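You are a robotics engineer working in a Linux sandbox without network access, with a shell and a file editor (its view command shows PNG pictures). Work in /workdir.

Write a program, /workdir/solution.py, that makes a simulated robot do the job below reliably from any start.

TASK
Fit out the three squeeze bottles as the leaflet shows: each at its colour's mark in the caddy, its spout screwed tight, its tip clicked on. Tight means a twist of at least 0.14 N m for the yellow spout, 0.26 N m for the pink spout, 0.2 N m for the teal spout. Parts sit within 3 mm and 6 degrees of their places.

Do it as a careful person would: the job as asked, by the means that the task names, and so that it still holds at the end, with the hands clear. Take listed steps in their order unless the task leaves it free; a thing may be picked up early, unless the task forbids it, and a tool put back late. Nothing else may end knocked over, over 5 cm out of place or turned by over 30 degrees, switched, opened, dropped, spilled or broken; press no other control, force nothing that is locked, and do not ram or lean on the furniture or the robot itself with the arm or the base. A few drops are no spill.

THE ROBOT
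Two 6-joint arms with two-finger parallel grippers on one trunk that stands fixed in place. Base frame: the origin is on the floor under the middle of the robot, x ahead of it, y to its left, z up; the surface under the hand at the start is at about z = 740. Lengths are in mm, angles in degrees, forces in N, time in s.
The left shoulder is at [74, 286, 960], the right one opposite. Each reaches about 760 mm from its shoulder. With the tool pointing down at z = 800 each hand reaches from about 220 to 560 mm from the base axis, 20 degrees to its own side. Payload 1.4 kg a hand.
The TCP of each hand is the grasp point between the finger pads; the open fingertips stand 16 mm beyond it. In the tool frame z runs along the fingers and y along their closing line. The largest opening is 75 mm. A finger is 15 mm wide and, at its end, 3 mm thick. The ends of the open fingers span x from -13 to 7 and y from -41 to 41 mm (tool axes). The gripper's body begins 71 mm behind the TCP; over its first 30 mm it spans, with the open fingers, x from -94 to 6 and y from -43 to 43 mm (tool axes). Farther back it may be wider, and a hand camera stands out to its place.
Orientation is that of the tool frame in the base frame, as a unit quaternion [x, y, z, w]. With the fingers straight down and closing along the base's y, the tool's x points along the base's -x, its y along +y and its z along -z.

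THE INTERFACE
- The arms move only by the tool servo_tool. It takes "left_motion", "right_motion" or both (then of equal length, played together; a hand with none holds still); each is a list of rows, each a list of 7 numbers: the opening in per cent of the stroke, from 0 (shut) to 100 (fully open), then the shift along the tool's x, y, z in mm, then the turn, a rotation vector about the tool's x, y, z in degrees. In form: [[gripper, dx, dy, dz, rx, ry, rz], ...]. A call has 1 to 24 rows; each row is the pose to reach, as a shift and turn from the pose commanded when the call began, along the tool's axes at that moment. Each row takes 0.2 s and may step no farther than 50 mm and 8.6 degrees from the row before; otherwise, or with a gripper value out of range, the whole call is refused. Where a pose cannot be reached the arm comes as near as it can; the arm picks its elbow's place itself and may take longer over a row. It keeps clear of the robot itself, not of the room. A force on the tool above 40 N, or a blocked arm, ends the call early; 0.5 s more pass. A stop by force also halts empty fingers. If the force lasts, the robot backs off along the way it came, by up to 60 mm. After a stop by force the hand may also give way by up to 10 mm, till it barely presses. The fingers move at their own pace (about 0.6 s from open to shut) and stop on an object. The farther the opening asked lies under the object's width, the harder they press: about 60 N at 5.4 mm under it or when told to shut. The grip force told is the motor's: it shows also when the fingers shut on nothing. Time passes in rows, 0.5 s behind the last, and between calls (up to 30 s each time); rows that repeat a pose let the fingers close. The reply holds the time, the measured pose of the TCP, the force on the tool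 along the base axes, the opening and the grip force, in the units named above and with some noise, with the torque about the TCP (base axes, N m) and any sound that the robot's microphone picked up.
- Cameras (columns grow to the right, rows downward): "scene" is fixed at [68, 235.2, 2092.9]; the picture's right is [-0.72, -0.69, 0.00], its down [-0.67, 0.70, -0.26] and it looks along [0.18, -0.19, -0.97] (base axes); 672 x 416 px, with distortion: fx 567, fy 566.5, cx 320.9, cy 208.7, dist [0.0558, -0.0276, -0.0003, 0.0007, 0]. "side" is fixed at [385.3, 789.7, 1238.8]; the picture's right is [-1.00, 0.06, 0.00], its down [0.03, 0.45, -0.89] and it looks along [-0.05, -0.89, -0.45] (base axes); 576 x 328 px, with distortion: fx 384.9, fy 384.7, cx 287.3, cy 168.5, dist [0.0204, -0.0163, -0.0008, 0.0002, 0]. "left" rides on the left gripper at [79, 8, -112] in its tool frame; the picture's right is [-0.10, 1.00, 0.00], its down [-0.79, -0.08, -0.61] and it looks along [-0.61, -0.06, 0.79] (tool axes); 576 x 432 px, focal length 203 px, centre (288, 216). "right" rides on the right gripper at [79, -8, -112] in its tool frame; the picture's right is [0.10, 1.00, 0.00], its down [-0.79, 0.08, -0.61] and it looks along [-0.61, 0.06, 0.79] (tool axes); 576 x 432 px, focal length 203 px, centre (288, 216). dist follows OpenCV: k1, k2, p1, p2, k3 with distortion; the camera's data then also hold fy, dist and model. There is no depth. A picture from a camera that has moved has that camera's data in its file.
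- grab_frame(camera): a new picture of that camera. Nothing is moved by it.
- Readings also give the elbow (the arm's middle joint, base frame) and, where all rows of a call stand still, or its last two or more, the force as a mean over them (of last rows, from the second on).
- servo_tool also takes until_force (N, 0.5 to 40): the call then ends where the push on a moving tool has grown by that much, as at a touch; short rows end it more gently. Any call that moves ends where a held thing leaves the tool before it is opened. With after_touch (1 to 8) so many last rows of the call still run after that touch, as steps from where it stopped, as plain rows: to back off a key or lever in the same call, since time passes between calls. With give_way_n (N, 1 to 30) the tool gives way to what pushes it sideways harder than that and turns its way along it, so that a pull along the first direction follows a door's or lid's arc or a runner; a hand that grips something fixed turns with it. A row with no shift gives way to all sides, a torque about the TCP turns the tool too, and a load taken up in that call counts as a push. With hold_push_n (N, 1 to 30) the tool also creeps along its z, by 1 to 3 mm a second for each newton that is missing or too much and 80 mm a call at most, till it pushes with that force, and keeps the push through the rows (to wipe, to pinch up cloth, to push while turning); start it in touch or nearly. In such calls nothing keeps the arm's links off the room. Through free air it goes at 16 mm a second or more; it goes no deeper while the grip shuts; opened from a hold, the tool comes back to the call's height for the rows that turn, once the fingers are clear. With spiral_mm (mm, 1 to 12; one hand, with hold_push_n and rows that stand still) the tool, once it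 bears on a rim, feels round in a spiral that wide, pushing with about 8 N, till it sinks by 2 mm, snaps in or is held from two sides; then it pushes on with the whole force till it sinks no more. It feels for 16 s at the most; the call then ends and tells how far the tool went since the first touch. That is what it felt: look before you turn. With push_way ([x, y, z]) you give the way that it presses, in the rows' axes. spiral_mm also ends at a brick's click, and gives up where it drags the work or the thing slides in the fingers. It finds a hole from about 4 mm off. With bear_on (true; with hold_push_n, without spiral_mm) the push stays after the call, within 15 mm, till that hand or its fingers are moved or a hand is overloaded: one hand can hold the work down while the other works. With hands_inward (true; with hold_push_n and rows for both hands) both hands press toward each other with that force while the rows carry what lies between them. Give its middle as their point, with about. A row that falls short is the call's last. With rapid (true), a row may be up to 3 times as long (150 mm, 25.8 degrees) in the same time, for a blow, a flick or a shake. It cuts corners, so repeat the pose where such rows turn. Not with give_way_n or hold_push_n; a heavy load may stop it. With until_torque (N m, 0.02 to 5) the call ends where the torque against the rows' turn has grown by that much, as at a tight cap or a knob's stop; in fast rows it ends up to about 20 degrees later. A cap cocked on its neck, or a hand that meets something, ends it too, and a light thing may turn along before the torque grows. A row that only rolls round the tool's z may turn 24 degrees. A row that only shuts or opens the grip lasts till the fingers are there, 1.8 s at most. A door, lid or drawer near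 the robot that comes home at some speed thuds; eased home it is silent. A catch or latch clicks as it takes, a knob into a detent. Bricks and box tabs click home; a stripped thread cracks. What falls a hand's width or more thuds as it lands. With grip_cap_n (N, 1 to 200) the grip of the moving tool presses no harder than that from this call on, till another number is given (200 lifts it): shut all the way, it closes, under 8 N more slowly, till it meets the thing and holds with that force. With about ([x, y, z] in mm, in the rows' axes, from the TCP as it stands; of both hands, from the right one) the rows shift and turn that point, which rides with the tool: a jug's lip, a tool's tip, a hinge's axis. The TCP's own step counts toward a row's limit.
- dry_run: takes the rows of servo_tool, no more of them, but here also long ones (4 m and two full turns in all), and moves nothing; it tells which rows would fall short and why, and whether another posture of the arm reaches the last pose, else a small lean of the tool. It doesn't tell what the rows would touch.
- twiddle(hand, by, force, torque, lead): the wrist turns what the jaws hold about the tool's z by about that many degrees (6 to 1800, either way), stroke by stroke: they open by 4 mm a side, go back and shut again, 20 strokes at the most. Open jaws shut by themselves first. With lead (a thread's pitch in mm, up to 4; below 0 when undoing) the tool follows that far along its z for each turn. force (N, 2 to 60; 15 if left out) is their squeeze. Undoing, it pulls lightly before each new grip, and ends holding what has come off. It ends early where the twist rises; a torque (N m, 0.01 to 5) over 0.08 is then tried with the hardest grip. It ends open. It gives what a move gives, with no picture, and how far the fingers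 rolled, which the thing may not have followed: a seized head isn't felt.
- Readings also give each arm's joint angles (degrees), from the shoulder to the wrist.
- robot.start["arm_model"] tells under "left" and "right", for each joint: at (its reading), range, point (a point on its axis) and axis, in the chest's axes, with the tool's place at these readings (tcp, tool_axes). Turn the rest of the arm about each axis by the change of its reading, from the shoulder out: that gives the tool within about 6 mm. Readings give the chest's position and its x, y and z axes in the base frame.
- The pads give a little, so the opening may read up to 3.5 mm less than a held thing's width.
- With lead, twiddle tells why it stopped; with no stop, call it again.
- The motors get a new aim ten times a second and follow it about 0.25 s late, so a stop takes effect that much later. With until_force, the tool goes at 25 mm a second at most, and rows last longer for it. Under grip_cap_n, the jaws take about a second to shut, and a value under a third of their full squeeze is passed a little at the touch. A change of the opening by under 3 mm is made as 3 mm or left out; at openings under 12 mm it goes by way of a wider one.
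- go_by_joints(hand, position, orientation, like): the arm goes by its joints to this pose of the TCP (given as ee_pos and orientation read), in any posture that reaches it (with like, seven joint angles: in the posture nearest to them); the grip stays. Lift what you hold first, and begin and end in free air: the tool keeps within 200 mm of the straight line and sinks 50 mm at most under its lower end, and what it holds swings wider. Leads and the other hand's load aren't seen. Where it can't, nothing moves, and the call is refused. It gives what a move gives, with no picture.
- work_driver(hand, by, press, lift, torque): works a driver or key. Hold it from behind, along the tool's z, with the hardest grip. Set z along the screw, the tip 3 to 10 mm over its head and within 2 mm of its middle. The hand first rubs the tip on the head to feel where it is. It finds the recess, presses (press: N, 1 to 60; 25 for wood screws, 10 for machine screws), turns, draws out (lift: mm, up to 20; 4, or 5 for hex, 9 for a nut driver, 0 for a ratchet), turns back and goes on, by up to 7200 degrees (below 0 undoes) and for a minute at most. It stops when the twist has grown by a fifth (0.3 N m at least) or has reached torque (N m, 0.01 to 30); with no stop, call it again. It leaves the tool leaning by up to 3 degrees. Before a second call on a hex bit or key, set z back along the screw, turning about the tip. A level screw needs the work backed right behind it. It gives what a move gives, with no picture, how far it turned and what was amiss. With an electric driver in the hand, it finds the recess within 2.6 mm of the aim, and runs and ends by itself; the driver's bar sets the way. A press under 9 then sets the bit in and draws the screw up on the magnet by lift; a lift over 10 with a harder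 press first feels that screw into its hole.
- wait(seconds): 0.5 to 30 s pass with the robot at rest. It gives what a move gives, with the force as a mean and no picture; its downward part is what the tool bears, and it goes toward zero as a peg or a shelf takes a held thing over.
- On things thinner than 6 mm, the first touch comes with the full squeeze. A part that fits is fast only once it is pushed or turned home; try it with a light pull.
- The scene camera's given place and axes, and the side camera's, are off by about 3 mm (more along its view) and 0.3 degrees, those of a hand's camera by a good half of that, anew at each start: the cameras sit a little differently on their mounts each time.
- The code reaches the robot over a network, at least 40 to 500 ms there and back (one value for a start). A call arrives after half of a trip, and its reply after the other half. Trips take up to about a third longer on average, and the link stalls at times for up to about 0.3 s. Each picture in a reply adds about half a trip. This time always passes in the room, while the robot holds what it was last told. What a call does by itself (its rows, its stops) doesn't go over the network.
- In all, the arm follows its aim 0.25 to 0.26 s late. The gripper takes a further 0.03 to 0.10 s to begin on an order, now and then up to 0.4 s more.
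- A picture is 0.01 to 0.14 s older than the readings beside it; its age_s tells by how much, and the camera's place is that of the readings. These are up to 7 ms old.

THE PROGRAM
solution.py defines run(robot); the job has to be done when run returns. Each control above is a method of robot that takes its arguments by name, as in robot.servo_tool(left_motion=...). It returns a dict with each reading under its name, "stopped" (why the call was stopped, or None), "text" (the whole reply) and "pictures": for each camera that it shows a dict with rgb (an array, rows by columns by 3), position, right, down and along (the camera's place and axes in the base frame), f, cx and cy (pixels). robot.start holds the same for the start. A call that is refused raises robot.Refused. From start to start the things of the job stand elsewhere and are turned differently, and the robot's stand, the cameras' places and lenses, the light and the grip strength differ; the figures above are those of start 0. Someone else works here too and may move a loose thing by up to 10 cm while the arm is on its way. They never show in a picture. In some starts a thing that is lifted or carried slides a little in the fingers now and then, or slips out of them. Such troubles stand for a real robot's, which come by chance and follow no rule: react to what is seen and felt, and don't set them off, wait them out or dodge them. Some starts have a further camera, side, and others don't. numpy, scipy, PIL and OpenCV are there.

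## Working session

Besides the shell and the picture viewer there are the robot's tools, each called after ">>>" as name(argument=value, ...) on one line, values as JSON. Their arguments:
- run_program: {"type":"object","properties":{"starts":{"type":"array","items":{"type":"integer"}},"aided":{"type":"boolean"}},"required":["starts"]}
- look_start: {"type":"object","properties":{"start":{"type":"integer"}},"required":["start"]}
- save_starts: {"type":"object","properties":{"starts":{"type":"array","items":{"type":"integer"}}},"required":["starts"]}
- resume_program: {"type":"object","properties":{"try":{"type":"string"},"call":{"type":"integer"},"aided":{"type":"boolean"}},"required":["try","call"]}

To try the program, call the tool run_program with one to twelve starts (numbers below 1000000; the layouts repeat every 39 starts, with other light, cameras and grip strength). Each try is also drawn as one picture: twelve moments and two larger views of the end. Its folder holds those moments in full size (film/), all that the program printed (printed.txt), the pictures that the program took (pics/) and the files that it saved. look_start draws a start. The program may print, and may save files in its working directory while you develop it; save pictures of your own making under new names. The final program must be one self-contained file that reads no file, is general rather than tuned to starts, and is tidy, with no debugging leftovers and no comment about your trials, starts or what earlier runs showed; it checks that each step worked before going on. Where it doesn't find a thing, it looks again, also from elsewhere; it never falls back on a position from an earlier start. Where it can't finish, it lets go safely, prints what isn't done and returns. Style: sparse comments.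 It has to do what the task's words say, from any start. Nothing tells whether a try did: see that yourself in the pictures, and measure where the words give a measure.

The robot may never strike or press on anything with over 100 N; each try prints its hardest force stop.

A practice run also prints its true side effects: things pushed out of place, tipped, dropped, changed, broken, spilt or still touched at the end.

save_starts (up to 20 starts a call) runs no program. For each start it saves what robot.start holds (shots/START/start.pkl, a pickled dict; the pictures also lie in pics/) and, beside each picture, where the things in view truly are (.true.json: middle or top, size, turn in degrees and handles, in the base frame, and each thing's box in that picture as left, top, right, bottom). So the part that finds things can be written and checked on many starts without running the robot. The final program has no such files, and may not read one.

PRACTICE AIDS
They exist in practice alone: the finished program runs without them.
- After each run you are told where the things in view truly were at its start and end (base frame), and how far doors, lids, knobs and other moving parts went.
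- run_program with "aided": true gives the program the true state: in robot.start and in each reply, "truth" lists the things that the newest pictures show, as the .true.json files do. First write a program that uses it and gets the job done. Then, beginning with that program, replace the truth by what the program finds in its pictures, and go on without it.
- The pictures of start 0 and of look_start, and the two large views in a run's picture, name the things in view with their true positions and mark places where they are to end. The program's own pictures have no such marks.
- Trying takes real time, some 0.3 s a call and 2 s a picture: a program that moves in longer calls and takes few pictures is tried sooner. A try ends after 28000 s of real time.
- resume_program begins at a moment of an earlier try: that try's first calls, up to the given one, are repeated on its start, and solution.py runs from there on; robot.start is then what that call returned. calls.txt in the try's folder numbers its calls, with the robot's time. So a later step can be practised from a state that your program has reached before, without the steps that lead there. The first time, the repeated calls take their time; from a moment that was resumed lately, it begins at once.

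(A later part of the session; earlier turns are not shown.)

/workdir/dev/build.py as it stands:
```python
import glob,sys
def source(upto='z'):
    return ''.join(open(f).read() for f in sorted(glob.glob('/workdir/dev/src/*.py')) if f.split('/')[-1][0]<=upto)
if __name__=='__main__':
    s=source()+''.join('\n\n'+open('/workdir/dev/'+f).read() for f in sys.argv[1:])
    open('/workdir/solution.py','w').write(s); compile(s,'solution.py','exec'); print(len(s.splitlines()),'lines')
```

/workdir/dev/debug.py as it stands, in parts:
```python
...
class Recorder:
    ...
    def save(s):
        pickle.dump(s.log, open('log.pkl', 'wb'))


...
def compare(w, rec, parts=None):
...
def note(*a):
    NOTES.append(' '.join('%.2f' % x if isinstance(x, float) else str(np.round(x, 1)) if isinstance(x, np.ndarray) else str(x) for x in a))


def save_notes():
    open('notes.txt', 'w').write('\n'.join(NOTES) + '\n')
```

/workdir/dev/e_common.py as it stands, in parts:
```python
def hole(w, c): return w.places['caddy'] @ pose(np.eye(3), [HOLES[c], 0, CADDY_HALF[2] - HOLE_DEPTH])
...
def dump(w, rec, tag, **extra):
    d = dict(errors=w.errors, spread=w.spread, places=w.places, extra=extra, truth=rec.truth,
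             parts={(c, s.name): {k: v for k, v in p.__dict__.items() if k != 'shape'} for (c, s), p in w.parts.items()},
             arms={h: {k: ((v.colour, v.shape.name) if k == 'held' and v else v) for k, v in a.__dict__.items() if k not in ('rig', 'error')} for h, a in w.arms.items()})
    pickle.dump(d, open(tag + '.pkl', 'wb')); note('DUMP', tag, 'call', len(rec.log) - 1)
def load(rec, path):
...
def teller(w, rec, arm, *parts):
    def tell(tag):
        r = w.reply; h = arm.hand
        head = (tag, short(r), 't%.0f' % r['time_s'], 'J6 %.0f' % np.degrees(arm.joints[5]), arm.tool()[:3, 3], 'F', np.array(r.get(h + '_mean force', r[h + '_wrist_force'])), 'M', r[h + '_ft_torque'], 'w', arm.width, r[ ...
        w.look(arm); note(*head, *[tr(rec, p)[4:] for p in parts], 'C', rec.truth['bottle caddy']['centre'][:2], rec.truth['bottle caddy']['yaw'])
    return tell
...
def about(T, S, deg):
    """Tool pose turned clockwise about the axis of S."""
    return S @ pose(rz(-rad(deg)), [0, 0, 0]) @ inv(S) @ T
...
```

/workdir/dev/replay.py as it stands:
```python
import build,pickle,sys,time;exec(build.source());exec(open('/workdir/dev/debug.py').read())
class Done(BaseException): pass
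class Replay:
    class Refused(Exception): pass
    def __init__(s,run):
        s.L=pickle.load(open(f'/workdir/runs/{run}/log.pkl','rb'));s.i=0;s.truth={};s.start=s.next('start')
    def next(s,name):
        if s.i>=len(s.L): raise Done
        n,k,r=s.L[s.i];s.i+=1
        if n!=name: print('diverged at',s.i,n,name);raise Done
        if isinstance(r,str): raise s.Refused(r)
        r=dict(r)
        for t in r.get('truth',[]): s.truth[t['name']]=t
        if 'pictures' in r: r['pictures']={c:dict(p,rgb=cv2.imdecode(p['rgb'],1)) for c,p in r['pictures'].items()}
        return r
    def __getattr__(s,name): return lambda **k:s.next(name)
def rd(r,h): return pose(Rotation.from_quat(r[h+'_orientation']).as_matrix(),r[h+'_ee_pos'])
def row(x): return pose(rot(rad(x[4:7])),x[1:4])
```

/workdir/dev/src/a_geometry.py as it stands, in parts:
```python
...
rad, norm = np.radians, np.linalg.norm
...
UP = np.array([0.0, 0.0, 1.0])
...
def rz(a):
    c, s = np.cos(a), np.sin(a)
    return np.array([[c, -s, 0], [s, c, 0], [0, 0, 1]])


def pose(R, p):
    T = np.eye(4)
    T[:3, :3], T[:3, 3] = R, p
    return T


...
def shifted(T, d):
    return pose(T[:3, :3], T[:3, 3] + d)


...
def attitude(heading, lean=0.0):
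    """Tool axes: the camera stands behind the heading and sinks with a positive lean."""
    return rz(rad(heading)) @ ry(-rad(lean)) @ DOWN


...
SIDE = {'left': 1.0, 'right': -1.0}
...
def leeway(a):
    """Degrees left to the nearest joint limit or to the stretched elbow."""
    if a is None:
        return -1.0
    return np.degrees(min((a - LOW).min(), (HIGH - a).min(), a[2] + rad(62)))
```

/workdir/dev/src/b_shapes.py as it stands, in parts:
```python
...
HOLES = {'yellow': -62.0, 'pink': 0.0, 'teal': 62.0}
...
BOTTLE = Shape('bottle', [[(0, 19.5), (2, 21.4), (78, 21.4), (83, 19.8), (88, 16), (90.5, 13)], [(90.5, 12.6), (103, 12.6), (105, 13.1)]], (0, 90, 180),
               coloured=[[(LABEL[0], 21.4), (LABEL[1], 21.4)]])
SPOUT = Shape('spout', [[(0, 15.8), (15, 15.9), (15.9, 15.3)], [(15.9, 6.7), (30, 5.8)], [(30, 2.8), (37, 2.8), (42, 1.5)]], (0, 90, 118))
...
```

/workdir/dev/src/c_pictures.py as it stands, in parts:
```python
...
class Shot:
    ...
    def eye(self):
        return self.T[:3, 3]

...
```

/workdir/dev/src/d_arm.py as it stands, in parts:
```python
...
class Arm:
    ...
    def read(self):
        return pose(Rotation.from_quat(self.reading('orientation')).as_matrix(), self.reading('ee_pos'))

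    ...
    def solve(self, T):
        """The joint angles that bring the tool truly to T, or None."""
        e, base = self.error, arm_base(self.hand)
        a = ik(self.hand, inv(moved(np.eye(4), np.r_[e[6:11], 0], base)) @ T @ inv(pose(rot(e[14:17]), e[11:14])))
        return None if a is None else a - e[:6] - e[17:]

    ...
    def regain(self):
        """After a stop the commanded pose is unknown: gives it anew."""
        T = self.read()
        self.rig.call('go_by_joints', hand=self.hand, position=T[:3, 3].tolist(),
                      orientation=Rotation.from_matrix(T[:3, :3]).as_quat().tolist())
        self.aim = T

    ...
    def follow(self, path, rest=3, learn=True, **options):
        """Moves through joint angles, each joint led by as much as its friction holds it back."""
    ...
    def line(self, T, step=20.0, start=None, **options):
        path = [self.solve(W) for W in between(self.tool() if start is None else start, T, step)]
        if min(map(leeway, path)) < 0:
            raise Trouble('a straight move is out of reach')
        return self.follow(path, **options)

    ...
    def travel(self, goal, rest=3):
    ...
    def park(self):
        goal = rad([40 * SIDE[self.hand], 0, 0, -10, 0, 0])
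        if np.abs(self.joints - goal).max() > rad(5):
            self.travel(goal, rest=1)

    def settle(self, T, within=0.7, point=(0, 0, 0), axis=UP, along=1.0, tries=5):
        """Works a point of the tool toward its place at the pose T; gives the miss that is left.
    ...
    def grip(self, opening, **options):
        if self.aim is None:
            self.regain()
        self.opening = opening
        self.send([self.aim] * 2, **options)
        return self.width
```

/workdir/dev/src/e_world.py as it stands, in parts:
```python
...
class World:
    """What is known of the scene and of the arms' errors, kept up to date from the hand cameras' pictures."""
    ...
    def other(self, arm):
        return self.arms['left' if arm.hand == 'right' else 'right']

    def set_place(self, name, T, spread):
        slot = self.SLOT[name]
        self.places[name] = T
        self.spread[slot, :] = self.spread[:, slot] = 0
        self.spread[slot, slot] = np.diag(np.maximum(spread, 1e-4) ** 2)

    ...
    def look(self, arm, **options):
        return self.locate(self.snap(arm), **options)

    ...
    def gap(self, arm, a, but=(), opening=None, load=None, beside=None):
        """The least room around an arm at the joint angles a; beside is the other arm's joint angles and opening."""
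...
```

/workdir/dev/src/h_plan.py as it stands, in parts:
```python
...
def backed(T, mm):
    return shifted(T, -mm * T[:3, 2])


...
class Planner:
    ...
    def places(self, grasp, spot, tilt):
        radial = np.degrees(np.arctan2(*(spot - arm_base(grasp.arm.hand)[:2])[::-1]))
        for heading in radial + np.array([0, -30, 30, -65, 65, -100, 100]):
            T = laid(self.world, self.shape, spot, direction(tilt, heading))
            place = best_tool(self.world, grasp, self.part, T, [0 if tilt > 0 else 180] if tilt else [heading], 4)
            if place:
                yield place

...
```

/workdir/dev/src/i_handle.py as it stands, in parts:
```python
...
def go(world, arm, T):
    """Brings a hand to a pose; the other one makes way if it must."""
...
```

```bash
cd /workdir/dev; cat ../tab.py | head -12; cat > t25.py <<'EOF'
from replay import *
import json
R,w=Replay('009_start7'),None
w=World(R)
def setup(x,y,yaw,board=(400,0)):
    w.places.update(board=pose(rz(rad(-90)),[*board,744.5]),caddy=pose(rz(rad(yaw)),[x,y,767]),leaflet=None)
    for c in HOLES:
        w.parts[c,BOTTLE].T=w.places['caddy']@pose(np.eye(3),[HOLES[c],0,-10]);w.parts[c,SPOUT].T=shifted(w.parts[c,BOTTLE].T,UP*92)
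def tool(p,h,L,z,d,x=1): return pose(attitude(h,L),[p[0],p[1],z])@pose(np.eye(3),[-x,0,-d])
def best(c,leans=(0,15,30,45)):
    b,s=w.parts[c,BOTTLE],w.parts[c,SPOUT];p=b.T[:3,3];out=(-1,)
    for hand in SIDE:
        H,T=w.arms[hand],w.other(w.arms[hand]);holds=[]
        for h in range(0,360,10):
            for L,z in((-60,812),(-66,817),(-72,828)):
                A=tool(p,h,L,z,10);a=H.solve(A)
                if leeway(a)>5 and leeway(H.solve(backed(A,45)))>2:
                    g=min(w.gap(H,a,(b,),52),w.gap(H,H.solve(backed(A,45)),(b,),52))
                    if g>2: holds.append((g,h,L,a))
        holds.sort(key=lambda x:-x[0])
        for l in leans:
            for g in range(0,360,15):
                qs=[T.solve(tool(p,g+k,l,858,10)) for k in(-15,0,15)]
                if min(map(leeway,qs))<4: continue
                for g0,h,L,a in holds[:8]:
                    sc=lambda v:min(v,2*g0,16)-l/8
                    if sc(99)<=out[0]: continue
                    v=min(w.gap(T,q,(b,s),40,beside=(a,42))+5 for q in qs)
                    if sc(v)>out[0]: out=(sc(v),hand[0],h,L,round(g0),g,l,round(v))
    return out
if __name__=='__main__':
  for k in range(39):
    th={t['name']:t for f in glob.glob(f'/workdir/shots/{k}/pics/*.true.json') for t in (lambda j:j['things'] if isinstance(j,dict) else j)(json.load(open(f)))} if (glob:=__import__('glob')) else 0
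    t=th['bottle caddy'];setup(*t['centre'][:2],t['yaw'],th['bottle board']['centre'][:2])
    print(k,t['centre'][:2],t['yaw'],t['tilt'],[ (round(o[0]),*o[1:]) for o in map(best,HOLES)],flush=True)
EOF
timeout 560 python t25.py
```

```text
import json,glob,pickle
for s in range(40):
    th={}
    for f in glob.glob(f'shots/{s}/pics/*.true.json'):
        for t in json.load(open(f))['things']: th[t['name']]=t
    d=pickle.load(open(f'shots/{s}/start.pkl','rb'))
    def f(n):
        t=th.get(n)
        if not t: return 'NONE'
        return '%4d %4d %3d y%4d t%3d'%(*t['centre'],t['yaw'],t['tilt'])
    print(s,'side' if 'side' in d['pictures'] else '','caddy',f('bottle caddy'),th['bottle caddy']['size'],'board',f('bottle board'),th['bottle board']['size'],'leaf',f('bottle leaflet'), 'chest',d['chest position'], [n for n in th if not any(k in n for k in ['bottle','spout','tip'])])
    for k in ['squeeze bottle','spout','tip']:
0 [400.0, -40.0] -90.0 0 [(16, 'l', 70, -72, 9, 345, 0, 17), (-1,), (12, 'r', 270, -72, 9, 0, 30, 18)]
1 [511.0, 56.0] 70.0 0 [(12, 'r', 280, -72, 9, 15, 30, 19), (-1,), (10, 'l', 90, -66, 8, 60, 45, 16)]
2 [500.0, 60.0] -90.0 0 [(10, 'l', 90, -72, 9, 15, 45, 16), (-1,), (12, 'r', 280, -72, 9, 15, 30, 19)]
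3 [520.0, 58.0] 127.0 0 [(-1,), (-1,), (16, 'r', 160, -66, 8, 30, 0, 19)]
4 [443.0, -59.0] 99.0 0 [(16, 'l', 200, -72, 9, 285, 0, 17), (15, 'l', 200, -72, 7, 90, 0, 16), (16, 'r', 150, -72, 9, 30, 0, 16)]
5 [451.0, -12.0] -86.0 0 [(16, 'r', 150, -72, 9, 15, 0, 16), (4, 'l', 200, -60, 2, 300, 0, 9), (16, 'l', 200, -72, 9, 105, 0, 17)]
6 [457.0, 125.0] 116.0 0 [(11, 'r', 290, -60, 11, 60, 0, 11), (0, 'l', 220, -72, 6, 90, 45, 6), (10, 'l', 80, -66, 8, 30, 45, 21)]
7 [390.0, 85.0] -95.0 0 [(12, 'l', 100, -72, 9, 15, 30, 17), (-1,), (16, 'r', 290, -72, 9, 15, 0, 17)]
8 [468.0, -70.0] -76.0 0 [(15, 'l', 80, -72, 9, 300, 0, 15), (16, 'l', 200, -66, 8, 90, 0, 16), (10, 'r', 280, -60, 11, 285, 45, 15)]
9 [488.0, 43.0] -89.0 0 [(16, 'r', 160, -66, 8, 30, 0, 19), (-1,), (13, 'l', 210, -72, 9, 75, 15, 15)]
10 [435.0, 40.0] -3.0 0 [(16, 'l', 80, -72, 9, 345, 0, 17), (14, 'l', 80, -72, 9, 330, 15, 17), (14, 'r', 280, -66, 8, 15, 15, 17)]
11 [400.0, -40.0] -90.0 0 [(16, 'l', 70, -72, 9, 345, 0, 17), (-1,), (12, 'r', 270, -72, 9, 0, 30, 18)]
12 [500.0, -40.0] -90.0 0 [(12, 'l', 80, -72, 9, 75, 30, 17), (-1,), (10, 'r', 270, -72, 9, 345, 45, 16)]
13 [408.0, -10.0] -72.0 0 [(16, 'l', 70, -72, 9, 150, 0, 16), (10, 'l', 210, -60, 5, 75, 0, 13), (13, 'l', 200, -66, 7, 60, 0, 14)]
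14 [439.0, 70.0] -88.0 0 [(12, 'l', 80, -72, 9, 75, 30, 17), (-1,), (16, 'l', 210, -72, 9, 300, 0, 17)]
15 [422.0, 51.0] -89.0 0 [(12, 'l', 80, -72, 9, 75, 30, 17), (-1,), (16, 'l', 210, -72, 9, 90, 0, 16)]
16 [473.0, -15.0] 132.0 0 [(11, 'r', 270, -72, 9, 315, 30, 15), (14, 'l', 210, -72, 7, 135, 0, 16), (16, 'l', 70, -72, 9, 300, 0, 16)]
17 [397.0, 112.0] -89.0 0 [(11, 'l', 100, -72, 9, 45, 30, 15), (-1,), (16, 'l', 220, -72, 9, 315, 0, 17)]
18 [500.0, -40.0] -90.0 0 [(12, 'l', 80, -72, 9, 75, 30, 17), (-1,), (10, 'r', 270, -72, 9, 345, 45, 16)]
19 [450.0, 60.0] -90.0 0 [(16, 'r', 160, -66, 8, 30, 0, 19), (5, 'r', 160, -72, 2, 0, 0, 14), (16, 'l', 210, -72, 9, 300, 0, 17)]
20 [450.0, -40.0] -90.0 0 [(16, 'r', 150, -72, 9, 45, 0, 16), (-1,), (16, 'l', 200, -72, 9, 90, 0, 16)]
21 [474.0, -92.0] -80.0 0 [(14, 'l', 70, -72, 9, 315, 15, 16), (13, 'l', 200, -66, 6, 60, 0, 13), (9, 'r', 280, -60, 11, 300, 45, 14)]
22 [397.0, 53.0] -90.0 0 [(12, 'l', 90, -72, 9, 0, 30, 18), (-1,), (16, 'r', 280, -72, 9, 0, 0, 16)]
23 [450.0, 60.0] -90.0 0 [(16, 'r', 160, -66, 8, 30, 0, 19), (5, 'r', 160, -72, 2, 0, 0, 14), (16, 'l', 210, -72, 9, 300, 0, 17)]
24 [476.0, 18.0] 71.0 0 [(16, 'l', 210, -72, 9, 135, 0, 16), (13, 'r', 150, -72, 7, 30, 15, 16), (12, 'l', 80, -72, 9, 60, 30, 15)]
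25 [432.0, 5.0] -5.0 0 [(16, 'l', 80, -66, 8, 345, 0, 16), (14, 'l', 80, -72, 9, 330, 15, 17), (12, 'l', 80, -72, 9, 75, 30, 17)]
26 [491.0, -27.0] -4.0 0 [(16, 'l', 210, -72, 9, 75, 0, 16), (14, 'l', 80, -66, 8, 345, 15, 17), (4, 'r', 270, -60, 11, 300, 45, 10)]
27 [401.0, 62.0] -91.0 0 [(12, 'l', 80, -72, 9, 75, 30, 17), (-1,), (16, 'r', 290, -72, 9, 15, 0, 17)]
28 [400.0, -90.0] -90.0 0 [(16, 'l', 70, -72, 9, 345, 0, 17), (-1,), (12, 'r', 280, -72, 9, 285, 30, 17)]
29 [485.0, 14.0] 62.0 0 [(16, 'l', 210, -72, 9, 135, 0, 16), (14, 'r', 150, -72, 9, 270, 15, 16), (11, 'l', 90, -72, 9, 30, 30, 15)]
30 [490.0, -45.0] -88.0 0 [(13, 'r', 150, -72, 9, 285, 15, 15), (-1,), (16, 'l', 200, -66, 8, 90, 0, 16)]
31 [473.0, 151.0] 108.0 7 [(-1,), (-1,), (4, 'l', 90, -72, 9, 45, 45, 10)]
32 [395.0, 13.0] -92.0 0 [(14, 'l', 90, -72, 9, 0, 15, 17), (-1,), (16, 'r', 290, -72, 9, 210, 0, 16)]
33 [473.0, 158.0] 96.0 0 [(16, 'r', 290, -72, 9, 15, 0, 17), (-1,), (-1,)]
34 [621.0, -92.0] -94.0 12 [(-1,), (-1,), (-1,)]
35 [450.0, 10.0] -90.0 0 [(16, 'r', 160, -72, 9, 30, 0, 16), (-1,), (16, 'l', 210, -66, 8, 90, 0, 16)]
36 [498.0, -4.0] -176.0 0 [(-1,), (12, 'r', 280, -72, 9, 15, 30, 19), (16, 'l', 210, -72, 9, 105, 0, 16)]
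37 [523.0, 44.0] 99.0 9 [(12, 'r', 280, -72, 9, 300, 30, 15), (-1,), (10, 'l', 90, -72, 9, 15, 45, 16)]
38 [485.0, 33.0] 87.0 0 [(14, 'l', 210, -72, 9, 105, 15, 17), (-1,), (16, 'r', 160, -66, 8, 45, 0, 23)]
```

```bash
cd /workdir/dev; tail -1 ../runs/013_start7/calls.txt; cat > e3.py <<'EOF'
def run(robot):
    rec = Recorder(robot)
    try:
        w, x = load(rec, '012_start7/s10'); arm = w.arms['left']; arm.opening = 0; arm.regain()
        T = lambda z, d=0: pose(attitude(-40, 15), [441 + d, 18 + d / 2, z])
        arm.line(T(830)); arm.settle(T(815), 1.2); arm.line(T(786)); arm.line(T(786, 85), 5); w.look(arm); arm.line(T(830, 78))
    except Exception:
        note(traceback.format_exc()[-600:])
    finally:
        rec.save(); save_notes()
EOF
python build.py debug.py e_common.py e3.py; cd ..; python tab.py | grep caddy | awk '{print}' | sed 's/\[[^]]*\]//g; s/side//; s/chest//; s/  */ /g' | cut -c1-100
```

```text
239 444.1 s servo_tool
1667 lines
0 caddy 400 -40 767 y -90 t 0 board 365 -40 744 y -90 t 0 leaf 666 -72 873 y-105 t 0 
1 caddy 511 56 767 y 70 t 0 board 415 60 744 y -90 t 0 leaf 737 55 873 y -87 t 0 
2 caddy 500 60 767 y -90 t 0 board 465 60 744 y -90 t 0 leaf NONE 
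3 caddy 520 58 767 y 127 t 0 board 465 60 744 y -90 t 0 leaf NONE 
4 caddy 443 -59 767 y 99 t 0 board 364 -100 744 y -91 t 0 leaf 663 -62 873 y -78 t 0 
5 caddy 451 -12 767 y -86 t 0 board 415 -40 744 y -90 t 0 leaf NONE 
6 caddy 457 125 767 y 116 t 0 board 363 103 744 y -91 t 0 leaf 684 57 873 y -80 t 0 
7 caddy 390 85 767 y -95 t 0 board 356 88 744 y -95 t 0 leaf NONE 
8 caddy 468 -70 767 y -76 t 0 board 415 -40 744 y -90 t 0 leaf NONE 
9 caddy 488 43 767 y -89 t 0 board 453 42 744 y -89 t 0 leaf 723 150 873 y -85 t 0 
10 caddy 435 40 767 y -3 t 0 board 365 10 744 y -90 t 0 leaf 685 -52 873 y -86 t 0 
11 caddy 400 -40 767 y -90 t 0 board 365 -40 744 y -90 t 0 leaf 681 15 873 y-101 t 0 
12 caddy 500 -40 767 y -90 t 0 board 465 -40 744 y -90 t 0 leaf NONE 
13 caddy 408 -10 767 y -72 t 0 board 360 -7 744 y -88 t 0 leaf 669 28 873 y-110 t 0 
14 caddy 439 70 767 y -88 t 0 board 404 69 744 y -88 t 0 leaf 722 -46 873 y -80 t 0 
15 caddy 422 51 767 y -89 t 0 board 365 60 744 y -90 t 0 leaf NONE 
16 caddy 473 -15 767 y 132 t 0 board 416 6 744 y -92 t 0 leaf 725 40 873 y -91 t 0 
17 caddy 397 112 767 y -89 t 0 board 362 111 744 y -89 t 0 leaf 683 75 873 y -83 t 0 
18 caddy 500 -40 767 y -90 t 0 board 465 -40 744 y -90 t 0 leaf NONE 
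19 caddy 450 60 767 y -90 t 0 board 415 60 744 y -90 t 0 leaf 691 -56 873 y -95 t 0 
20 caddy 450 -40 767 y -90 t 0 board 415 -40 744 y -90 t 0 leaf 666 -164 873 y -91 t 0 
21 caddy 474 -92 767 y -80 t 0 board 408 -72 744 y -91 t 0 leaf NONE 
22 caddy 397 53 767 y -90 t 0 board 362 54 744 y -90 t 0 leaf 676 32 873 y -75 t 0 
23 caddy 450 60 767 y -90 t 0 board 415 60 744 y -90 t 0 leaf 710 148 873 y -97 t 0 
24 caddy 476 18 767 y 71 t 0 board 415 60 744 y -90 t 0 leaf 722 146 873 y -77 t 0 
25 caddy 432 5 767 y -5 t 0 board 363 -51 744 y -91 t 0 leaf 683 35 873 y -87 t 0 
26 caddy 491 -27 767 y -4 t 0 board 458 -37 744 y -92 t 0 leaf NONE 
27 caddy 401 62 767 y -91 t 0 board 366 62 744 y -91 t 0 leaf 618 -29 873 y -91 t 0 
28 caddy 400 -90 767 y -90 t 0 board 365 -90 744 y -90 t 0 leaf 645 -85 873 y -77 t 0 
29 caddy 485 14 767 y 62 t 0 board 417 8 744 y -91 t 0 leaf 726 -89 873 y -94 t 0 
30 caddy 490 -45 767 y -88 t 0 board 455 -46 744 y -88 t 0 leaf NONE 
31 caddy 473 151 766 y 108 t 7 board 365 110 744 y -90 t 0 leaf 672 36 873 y -84 t 0 
32 caddy 395 13 767 y -92 t 0 board 360 15 744 y -92 t 0 leaf 670 -97 873 y-107 t 0 
33 caddy 473 158 767 y 96 t 0 board 421 114 744 y -90 t 0 leaf 735 149 873 y-101 t 0 
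34 caddy 621 -92 766 y -94 t 12 board 513 -96 744 y -92 t 0 leaf NONE 
35 caddy 450 10 767 y -90 t 0 board 415 10 744 y -90 t 0 leaf 704 0 873 y-102 t 0 
36 caddy 498 -4 767 y-176 t 0 board 465 -40 744 y -90 t 0 leaf NONE 
37 caddy 523 44 766 y 99 t 9 board 414 36 744 y -91 t 0 leaf NONE 
38 caddy 485 33 767 y 87 t 0 board 415 10 744 y -90 t 0 leaf NONE 
39 caddy 400 -40 767 y -90 t 0 board 365 -40 744 y -90 t 0 leaf 666 -72 873 y-105 t 0 
```

>>> resume_program(try="013_start7", call=239, aided=true)

```text
start 7: the program ran to its end; ended at 462 s after 10 calls; force stops 0; side effects: none; picture: runs/014_start7/film.png
truly, at the start (base frame, mm): bottle caddy middle [390.0, 85.0, 767.0], turned -95.0 degrees; yellow squeeze bottle middle [437.0, 242.0, 801.0], turned 164.0 degrees; pink squeeze bottle middle [474.0, 341.0, 801.0], turned 69.0 degrees; teal squeeze bottle middle [290.0, 303.0, 801.0], turned -15.0 degrees; yellow spout middle [319.0, -194.0, 756.0], turned 141.0 degrees; yellow tip middle [306.0, 58.0, 755.0], turned 75.0 degrees; pink spout middle [256.0, -97.0, 765.0], turned 39.0 degrees; pink tip middle [248.0, 151.0, 749.0], turned -154.0 degrees; teal spout middle [441.0, -58.0, 765.0], turned 20.0 degrees; teal tip middle [270.0, 126.0, 755.0], turned 31.0 degrees; bottle board middle [356.0, 88.0, 744.0], turned -95.0 degrees
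truly, at the end (base frame, mm): bottle caddy middle [489.0, 96.0, 764.0], turned -67.0 degrees; yellow squeeze bottle middle [468.0, 152.0, 809.0], turned -50.0 degrees; pink squeeze bottle middle [474.0, 342.0, 801.0], turned 69.0 degrees; teal squeeze bottle middle [290.0, 303.0, 801.0], turned -15.0 degrees; yellow spout middle [473.0, 152.0, 870.0], turned -129.0 degrees; yellow tip middle [307.0, 58.0, 755.0], turned 75.0 degrees; pink spout middle [256.0, -96.0, 765.0], turned 39.0 degrees; pink tip middle [248.0, 151.0, 749.0], turned -154.0 degrees; teal spout middle [441.0, -58.0, 765.0], turned 20.0 degrees; teal tip middle [270.0, 127.0, 755.0], turned 31.0 degrees; bottle leaflet middle [655.0, 208.0, 873.0], turned -80.0 degrees; bottle board middle [356.0, 88.0, 744.0], turned -95.0 degrees
```

```bash
cd /workdir/dev
cat > t26.py <<'EOF'
from t25 import *
T=w.arms['left']
for l in (0,8,15,25):
  for z in (858,900,930):
    out=[]
    for g in (0,30,60,90):
        rs=[r for r in range(150,700,5) if leeway(T.solve(pose(attitude(0,l)@rz(rad(g)),[60+r,300,z])@pose(np.eye(3),[0,0,-10])))>4]
        out.append((rs[0],rs[-1]))
    print(l,z,out)
def mid(x,y,yaw):
    setup(x,y,yaw,(x+50,0));b,s=w.parts['pink',BOTTLE],w.parts['pink',SPOUT];p=b.T[:3,3];out=(-1,'')
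    for hand in SIDE:
        H,T=w.arms[hand],w.other(w.arms[hand]);holds=[]
        for h in (yaw+90,yaw-90):
            for L,z in((-62,813),(-70,825)):
                A=tool(p,h,L,z,10);a=H.solve(A)
                if leeway(a)>5 and leeway(H.solve(backed(A,45)))>3:
                    g=min(w.gap(H,a,(b,),52),w.gap(H,H.solve(backed(A,45)),(b,),52))
                    if g>4: holds.append((g,h,L,a))
        for g0,h,L,a in holds:
          for l in (0,12,25):
            for g in h+np.array([-120,-105,-90,-75,75,90,105,120]):
                sc=lambda v:min(v,2*g0,16)-l/4
                if sc(99)<=out[0]: continue
                qs=[T.solve(tool(p,g+k,l,858,10)) for k in(-15,15)]
                if min(map(leeway,qs))<4: continue
                v=min(w.gap(T,q,(b,s),40,beside=(a,42))+5 for q in qs)
                if sc(v)>out[0]: out=(sc(v),hand[0])
    return out
print('yaw        ',' '.join('%3d'%a for a in range(0,180,10)))
for x in (330,370,410,450):
    for y in (0,50,100,150):
        print(x,'%3d    '%y,' '.join('%2d%s'%o if o[0]>0 else '  .' for o in (mid(x,y,a) for a in range(0,180,10))),flush=True)
EOF
timeout 560 python t26.py
```

```text
0 858 [(150, 460), (150, 465), (150, 480), (150, 505)]
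0 900 [(150, 435), (150, 440), (150, 455), (150, 480)]
0 930 [(150, 410), (150, 415), (150, 430), (150, 450)]
8 858 [(150, 495), (150, 500), (150, 515), (150, 540)]
8 900 [(150, 480), (150, 485), (150, 500), (150, 525)]
8 930 [(150, 465), (150, 470), (150, 485), (150, 510)]
15 858 [(150, 525), (150, 530), (150, 550), (150, 570)]
15 900 [(150, 510), (150, 515), (150, 535), (150, 555)]
15 930 [(150, 500), (150, 505), (150, 520), (150, 545)]
25 858 [(150, 575), (150, 580), (150, 595), (150, 615)]
25 900 [(150, 560), (150, 565), (150, 580), (150, 605)]
25 930 [(150, 545), (150, 550), (150, 570), (150, 590)]
yaw           0  10  20  30  40  50  60  70  80  90 100 110 120 130 140 150 160 170
330   0       .   . 16r 16r 14r   .   .   .   .   .   .   .   .   . 14l 16l 16l   .
330  50       .   . 14r 16r 14r   .   .   .   .   .   .   .   .   .  7l 16l 16l 16l
330 100     15l   .   . 16r 16r   .   .   .   .   .   .   .   .   .   . 14l 16l 15l
330 150      8l  9l   . 14r 16r   .   .   .   .   .   .   .   .   .   .   .   .  8l
370   0       . 14r 16r 16r   .   .   .   .   .   .   .   .   .   .   . 16l 16l 14l
370  50       .   . 16r 16r   .   .   .   .   .   .   .   .   . 13l   . 14l 16l 16l
370 100     13l   .   . 16r   .   .   .   .   .   .   .   .   .  6l  6l   . 13l 13l
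370 150       .  8l   . 16r   .   .   .   .   .   .   .   .   .   .   .   .   .   .
410   0       . 16r 16r 14r   .   . 14r  8r   .   .   .  8l 14l   .   . 14l 16l 16l
410  50       .   . 16r 14r   .   . 14r   .   .   .   . 10l  6l 16l   .   . 15l 13l
410 100      9l   . 14r 16r   .   .   .   .   .   .   .   .   .  9l   .   .   .  8l
410 150       .   .   . 14r   .   .   .   .   .   .   .   .   .   .   .   .   .   .
450   0       . 13r 15r   .   .  7r 16r   .   .   .   .   . 16l  7l   .   . 15l 13l
450  50      1l   . 16r   .   .   . 16r 16r   .   .   .   .  9l   .   .   .   .  9l
450 100       .   . 16r   .   .   .   . 16r   .   .   .   .   .   .   .   .   .   .
450 150       .   .   .   .   .   .   .   .   .   .   .   .   .   .   .   .   .   .
```

```bash
cd /workdir/dev; cat > e3.py <<'EOF'
def run(robot):
    rec = Recorder(robot)
    try:
        w, x = load(rec, '012_start7/s10'); top, H = w.arms['left'], w.arms['right']; top.opening = 0; top.regain()
        b, s = w.parts['yellow', BOTTLE], w.parts['yellow', SPOUT]; b.T = s.T = None
        w.set_place('caddy', pose(rz(rad(-90 + 0.5)), [443, 80, 767]), np.array([5, 5, 0, 0, 0, rad(3)]))
        top.line(pose(attitude(-20, 5), [400, 100, 880]))
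        for k in range(2): w.look(top, reach=12)
        b.T = hole(w, 'yellow'); s.T = shifted(b.T, UP * 92); note(compare(w, rec))
        p = b.T[:3, 3]
        tool = lambda h, L, z, d, x=1: pose(attitude(h, L), [p[0], p[1], z]) @ pose(np.eye(3), [-x, 0, -d])
        top.opening = 46; top.park()
        A = tool(160, -66, 819, 10); H.opening = 56
        go(w, H, backed(A, 45)); w.look(H); H.line(backed(A, 20), 8); w.look(H); H.settle(backed(A, 20), 1.2, (1, 0, 10), tries=3)
        H.line(A, 5); note('settle', H.settle(A, 1, (1, 0, 10), tries=3)); tellH = teller(w, rec, H, s, b); tellH('there')
        H.grip(0, grip_cap_n=40); tellH('held')
        tell = teller(w, rec, top, s, b); point = np.array([1., 0, 10]); S = pose(np.eye(3), p)
        B = tool(50, 0, 858, 10)
        note('gap', [round(w.gap(top, top.solve(tool(g, 0, 858, 10)), (b, s), 42, beside=(H.joints, 42)) + 5) for g in range(-10, 80, 10)])
        top.travel(top.solve(pose(attitude(50, 12), B[:3, 3] + UP * 55))); tell('above'); top.line(shifted(B, UP * 15), 8); tell('above')
        dump(w, rec, 'above')
        for k in range(5):
            top.grip(44); top.line(B, 5); top.settle(B, 1, point, tries=3); top.grip(0, grip_cap_n=200); tell('shut')
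            T0 = top.tool()
            for d in range(8, 41, 8):
                top.follow([top.solve(about(T0, S, d))], rest=3, learn=False); tell('%d' % d); note('      H', w.reply['right_ft_torque'], w.reply['right_wrist_force'])
    except Exception:
        note(traceback.format_exc()[-600:])
    finally:
        rec.save(); save_notes()
EOF
python build.py debug.py e_common.py e3.py
```

```text
1687 lines
```

>>> resume_program(try="013_start7", call=239, aided=true)

```text
start 7: the program ran to its end; ended at 453 s after 5 calls; force stops 0; side effects: none; picture: runs/015_start7/film.png
truly, at the start (base frame, mm): bottle caddy middle [390.0, 85.0, 767.0], turned -95.0 degrees; yellow squeeze bottle middle [437.0, 242.0, 801.0], turned 164.0 degrees; pink squeeze bottle middle [474.0, 341.0, 801.0], turned 69.0 degrees; teal squeeze bottle middle [290.0, 303.0, 801.0], turned -15.0 degrees; yellow spout middle [319.0, -194.0, 756.0], turned 141.0 degrees; yellow tip middle [306.0, 58.0, 755.0], turned 75.0 degrees; pink spout middle [256.0, -97.0, 765.0], turned 39.0 degrees; pink tip middle [248.0, 151.0, 749.0], turned -154.0 degrees; teal spout middle [441.0, -58.0, 765.0], turned 20.0 degrees; teal tip middle [270.0, 126.0, 755.0], turned 31.0 degrees; bottle board middle [356.0, 88.0, 744.0], turned -95.0 degrees
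truly, at the end (base frame, mm): bottle caddy middle [442.0, 84.0, 767.0], turned -90.0 degrees; yellow squeeze bottle middle [442.0, 146.0, 809.0], turned -74.0 degrees; pink squeeze bottle middle [474.0, 342.0, 801.0], turned 69.0 degrees; teal squeeze bottle middle [290.0, 303.0, 801.0], turned -15.0 degrees; yellow spout middle [442.0, 146.0, 870.0], turned -154.0 degrees; yellow tip middle [307.0, 58.0, 755.0], turned 75.0 degrees; pink spout middle [256.0, -96.0, 765.0], turned 39.0 degrees; pink tip middle [248.0, 151.0, 749.0], turned -154.0 degrees; teal spout middle [441.0, -58.0, 765.0], turned 20.0 degrees; teal tip middle [270.0, 127.0, 755.0], turned 31.0 degrees
```

```bash
cd /workdir; cut -c1-260 runs/015_start7/notes.txt | grep -v DUMP | sed 's/\.0\([],]\)/\1/g; s/ C \[.*//' | head -60
```

```text
yellow bottle: 0.65 [ 0.7 -0.7  0. ] t0/0 | pink bottle: 0.72 [ 1.5 -1.6  0.4] t0/0 | teal bottle: 0.63 [1.  0.5 0.2] t0/0 | yellow spout: 0.73 [ 0.7 -0.7 -0.5] t0/0 | pink spout: 0.78 [-2.  -0.3 -0.5] t90/90 | teal spout: 0.68 [-0.1 -1.9 -0.9] t90/90 | yellow
Traceback (most recent call last):
  File "solution.py", line 1671, in run
    go(w, H, backed(A, 45)); w.look(H); H.line(backed(A, 20), 8); w.look(H); H.settle(backed(A, 20), 1.2, (1, 0, 10), tries=3)
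    ~~^^^^^^^^^^^^^^^^^^^^^
  File "solution.py", line 1442, in go
    raise Trouble(f'the {arm.hand} hand does not reach')
<run_path>.Trouble: the right hand does not reach
```

```bash
cd /workdir/dev; cat > t27.py <<'EOF'
import t25
from t25 import *
exec(open('e_common.py').read())
w2,x=load(R,'012_start7/s10');t25.w=w2
w2.places['caddy']=pose(rz(rad(-89.5)),[443,80,767]);b,s=w2.parts['yellow',BOTTLE],w2.parts['yellow',SPOUT];b.T=hole(w2,'yellow');s.T=shifted(b.T,UP*92)
print(best('yellow'),best('yellow',(0,)),np.degrees(w2.arms['left'].error[:6]),np.degrees(w2.arms['right'].error[:6]))
H=w2.arms['right']
for h in (140,150,160,170,180):
    for L,z in((-60,812),(-66,819),(-72,828)):
        A=tool(b.T[:3,3],h,L,z,10);a=H.solve(A);c=H.solve(backed(A,45));print(h,L,None if a is None else np.degrees(a).round(),round(leeway(a)),round(leeway(c)),None if a is None else round(w2.gap(H,a,(b,),52)))
EOF
python t27.py
```

```text
(-1,) (-1,) [-0.48  0.95 -0.05 -0.48 -0.84  0.42] [-0.72  1.05 -0.36  2.73  0.06 -1.13]
140 -60 None -1 -1 None
140 -66 None -1 -1 None
140 -72 None -1 -1 None
150 -60 None -1 -1 None
150 -66 None -1 -1 None
150 -72 None -1 -1 None
160 -60 None -1 -1 None
160 -66 None -1 -1 None
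160 -72 None -1 -1 None
170 -60 [ 67.  69. -28. -67. -57. 117.] 1 8 11
170 -66 [ 68.  69. -25. -75. -62. 121.] -3 6 10
170 -72 [ 68.  70. -21. -86. -67. 127.] -9 2 9
180 -60 [ 66.  61.  -8. -93. -51. 134.] -16 -10 11
180 -66 [  66.   62.   -5. -103.  -56.  139.] -21 -14 10
180 -72 [  67.   64.   -3. -115.  -60.  146.] -28 -21 9
```

```bash
cd /workdir/dev; cat > t27.py <<'EOF'
import t25
from t25 import *
exec(open('e_common.py').read())
w2,x=load(R,'012_start7/s10');t25.w=w2
b,s=w2.parts['yellow',BOTTLE],w2.parts['yellow',SPOUT];b.T=hole(w2,'yellow');s.T=shifted(b.T,UP*92)
print(best('yellow'),best('yellow',(0,)))
for hand,hs in (('right',(150,160,170)),('left',(70,85,100))):
  H=w2.arms[hand]
  for h in hs:
    for L,z in((-60,812),(-66,824),(-72,828)):
        A=tool(b.T[:3,3],h,L,z,10);a=H.solve(A);c=H.solve(backed(A,45));print(h,L,None if a is None else np.degrees(a).round(),round(leeway(a)),round(leeway(c)),None if a is None else round(w2.gap(H,a,(b,),52)))
EOF
python t27.py
```

```text
(np.float64(7.101626790884481), 'l', 100, -60, 6, 75, 45, 14) (-1,)
150 -60 None -1 -1 None
150 -66 None -1 -1 None
150 -72 None -1 -1 None
160 -60 [ 72.  87. -67. -21. -59.  88.] -5 -1 8
160 -66 None -1 -1 None
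160 -72 None -1 -1 None
170 -60 [ 72.  67. -23. -61. -58. 108.] 10 18 4
170 -66 [ 73.  67. -21. -66. -64. 110.] 8 18 2
170 -72 [ 73.  68. -19. -75. -70. 115.] 3 17 1
70 -60 [  1.  60.  -3. -24. -54.  52.] 22 10 -22
70 -66 [  1.  64.  -7. -16. -58.  45.] 14 1 -27
70 -72 [  1.  69. -12.  -6. -62.  37.] 4 -8 -33
85 -60 [  2.  49.  19. -54. -59.  75.] 29 31 -32
85 -66 [  3.  51.  17. -49. -64.  70.] 24 26 -43
85 -72 [  3.  55.  14. -43. -70.  64.] 18 22 -44
100 -60 [  2.  40.  41. -93. -59. 105.] 13 28 6
100 -66 [  3.  41.  42. -97. -65. 106.] 12 23 5
100 -72 [   3.   45.   42. -105.  -70.  110.] 8 17 5
```

```bash
cd /workdir/dev; cat > e3.py <<'EOF'
def run(robot):
    rec = Recorder(robot)
    try:
        w, x = load(rec, '012_start7/s10'); top, H = w.arms['left'], w.arms['right']
        b, s = w.parts['yellow', BOTTLE], w.parts['yellow', SPOUT]
        top.grip(46); top.line(shifted(top.tool(), UP * 45)); w.look(top)
        b.T = hole(w, 'yellow'); s.T = shifted(b.T, UP * 92)
        p = b.T[:3, 3]
        tool = lambda h, L, z, d, x=1: pose(attitude(h, L), [p[0], p[1], z]) @ pose(np.eye(3), [-x, 0, -d])
        top.park()
        A = tool(168, -63, 818, 10); H.opening = 56
        go(w, H, backed(A, 45)); w.look(H); H.line(backed(A, 20), 8); w.look(H); H.settle(backed(A, 20), 1.2, (1, 0, 10), tries=3)
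        H.line(A, 5); note('settle', H.settle(A, 1, (1, 0, 10), tries=3)); tellH = teller(w, rec, H, s, b); tellH('there')
        H.grip(0, grip_cap_n=40); tellH('held')
        tell = teller(w, rec, top, s, b); point = np.array([1., 0, 10]); S = pose(np.eye(3), p)
        gs = np.arange(-130, 80, 10); gap = np.array([round(w.gap(top, top.solve(tool(g, 0, 858, 10)), (b, s), 42, beside=(H.joints, 42)) + 5) for g in gs])
        g = gs[np.minimum(np.minimum(gap[:-4], gap[4:]), gap[2:-2]).argmax() + 4]; note(gap, g)
        B = tool(g, 0, 858, 10)
        top.travel(top.solve(shifted(B, UP * 45))); tell('above'); top.line(shifted(B, UP * 15), 8); tell('above')
        dump(w, rec, 'above')
        for k in range(5):
            top.grip(44); top.line(B, 5); top.settle(B, 1, point, tries=3); top.grip(0, grip_cap_n=200); tell('shut')
            T0 = top.tool()
            for d in range(8, 41, 8):
                top.follow([top.solve(about(T0, S, d))], rest=3, learn=False); Hm = w.reply['right_ft_torque'][2]; tell('%d H%.2f' % (d, Hm))
    except Exception:
        note(traceback.format_exc()[-600:])
    finally:
        rec.save(); save_notes()
EOF
python build.py debug.py e_common.py e3.py
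```

```text
1686 lines
```

>>> resume_program(try="012_start7", call=194, aided=true)

```text
start 7: the program ran to its end; ended at 388 s after 6 calls; force stops 0; side effects: sq yellow spout is still touched; picture: runs/016_start7/film.png
truly, at the start (base frame, mm): bottle caddy middle [390.0, 85.0, 767.0], turned -95.0 degrees; yellow squeeze bottle middle [437.0, 242.0, 801.0], turned 164.0 degrees; pink squeeze bottle middle [474.0, 341.0, 801.0], turned 69.0 degrees; teal squeeze bottle middle [290.0, 303.0, 801.0], turned -15.0 degrees; yellow spout middle [319.0, -194.0, 756.0], turned 141.0 degrees; yellow tip middle [306.0, 58.0, 755.0], turned 75.0 degrees; pink spout middle [256.0, -97.0, 765.0], turned 39.0 degrees; pink tip middle [248.0, 151.0, 749.0], turned -154.0 degrees; teal spout middle [441.0, -58.0, 765.0], turned 20.0 degrees; teal tip middle [270.0, 126.0, 755.0], turned 31.0 degrees; bottle board middle [356.0, 88.0, 744.0], turned -95.0 degrees
truly, at the end (base frame, mm): bottle caddy middle [328.0, 181.0, 767.0], turned -74.0 degrees; yellow squeeze bottle middle [307.0, 243.0, 811.0], turned -141.0 degrees; pink squeeze bottle middle [474.0, 341.0, 801.0], turned 69.0 degrees; teal squeeze bottle middle [290.0, 303.0, 801.0], turned -15.0 degrees; yellow spout middle [300.0, 247.0, 871.0], turned 139.0 degrees; yellow tip middle [306.0, 58.0, 755.0], turned 75.0 degrees; pink spout middle [256.0, -97.0, 765.0], turned 40.0 degrees; pink tip middle [248.0, 151.0, 749.0], turned -154.0 degrees; teal spout middle [441.0, -58.0, 765.0], turned 20.0 degrees; teal tip middle [270.0, 126.0, 755.0], turned 31.0 degrees; bottle board middle [356.0, 88.0, 744.0], turned -95.0 degrees; bottle leaflet middle [655.0,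 208.0, 873.0], turned -80.0 degrees
```

```bash
cd /workdir; cut -c1-260 runs/016_start7/notes.txt | grep -v DUMP | sed 's/\.0\([],]\)/\1/g; s/ C \[.*//; s/ w 30.*  \[\(.*\)  \[.*\] / \1 /' | head -60
```

```text
Traceback (most recent call last):
  File "solution.py", line 1669, in run
    go(w, H, backed(A, 45)); w.look(H); H.line(backed(A, 20), 8); w.look(H); H.settle(backed(A, 20), 1.2, (1, 0, 10), tries=3)
    ~~^^^^^^^^^^^^^^^^^^^^^
  File "solution.py", line 1445, in go
    arm.travel(a)
    ~~~~~~~~~~^^^
  File "solution.py", line 698, in travel
    raise Trouble(f'the {self.hand} arm was stopped on its way')
<run_path>.Trouble: the right arm was stopped on its way
```

```bash
cd /workdir/dev; python - <<'EOF'
from replay import *
L=Replay('016_start7').L
for n,k,r in L[1:]:
    if n=='grab_frame':continue
    h=[x[:-7] for x in k if x.endswith('_motion')][0]
    print(n,h,len(k[h+'_motion']),r[h+'_ee_pos'],r[h+'_gripper_width'],r[h+'_wrist_force'],{x:v for x,v in r.items() if not x.startswith(('left_','right_','chest','time','text','truth'))})
print(np.array(L[-1][1]['right_motion'])[[0,5,10,-1]].round())
EOF
```

```text
servo_tool left 2 [394.9, 147.8, 867.6] 45.5 [0.6, 0.1, -0.4] {'stopped': None, "left joints allow a turn about the tool's z of": [60.0, -170.0], 'pictures': {}}
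servo_tool left 6 [396.6, 147.5, 914.2] 45.5 [-0.3, 0.7, -1.7] {'stopped': None, "left joints allow a turn about the tool's z of": [60.0, -170.0], 'pictures': {}}
servo_tool left 23 [259.8, 471.4, 1042.3] 45.5 [1.9, 0.8, 0.7] {'stopped': None, "left joints allow a turn about the tool's z of": [120.0, -120.0], 'pictures': {}}
servo_tool right 24 [498.3, -163.7, 955.3] 55.8 [-2.9, -2.8, -1.3] {'stopped': None, "right joints allow a turn about the tool's z of": [180.0, -50.0], 'pictures': {}}
servo_tool right 16 [365.2, 168.5, 926.7] 56.1 [3.3, -5.1, 13.6] {'stopped': None, 'right hand out of reach, approached as far as the arm can': "row 13 (row 13: the arm would meet the robot's body; short by 7.0 mm and 1.0 degrees)", "right joints allow a turn about the tool's z of": [60.0, 0.0], 'pictures': {}}
[[  75.  -36.   -1.   -9.    3.    0.   -7.]
 [  75. -198.   39.  -72.   19.    3.  -36.]
 [  75. -305.  119. -131.   33.    7.  -56.]
 [  75. -330.  148. -148.   37.    9.  -61.]]
```

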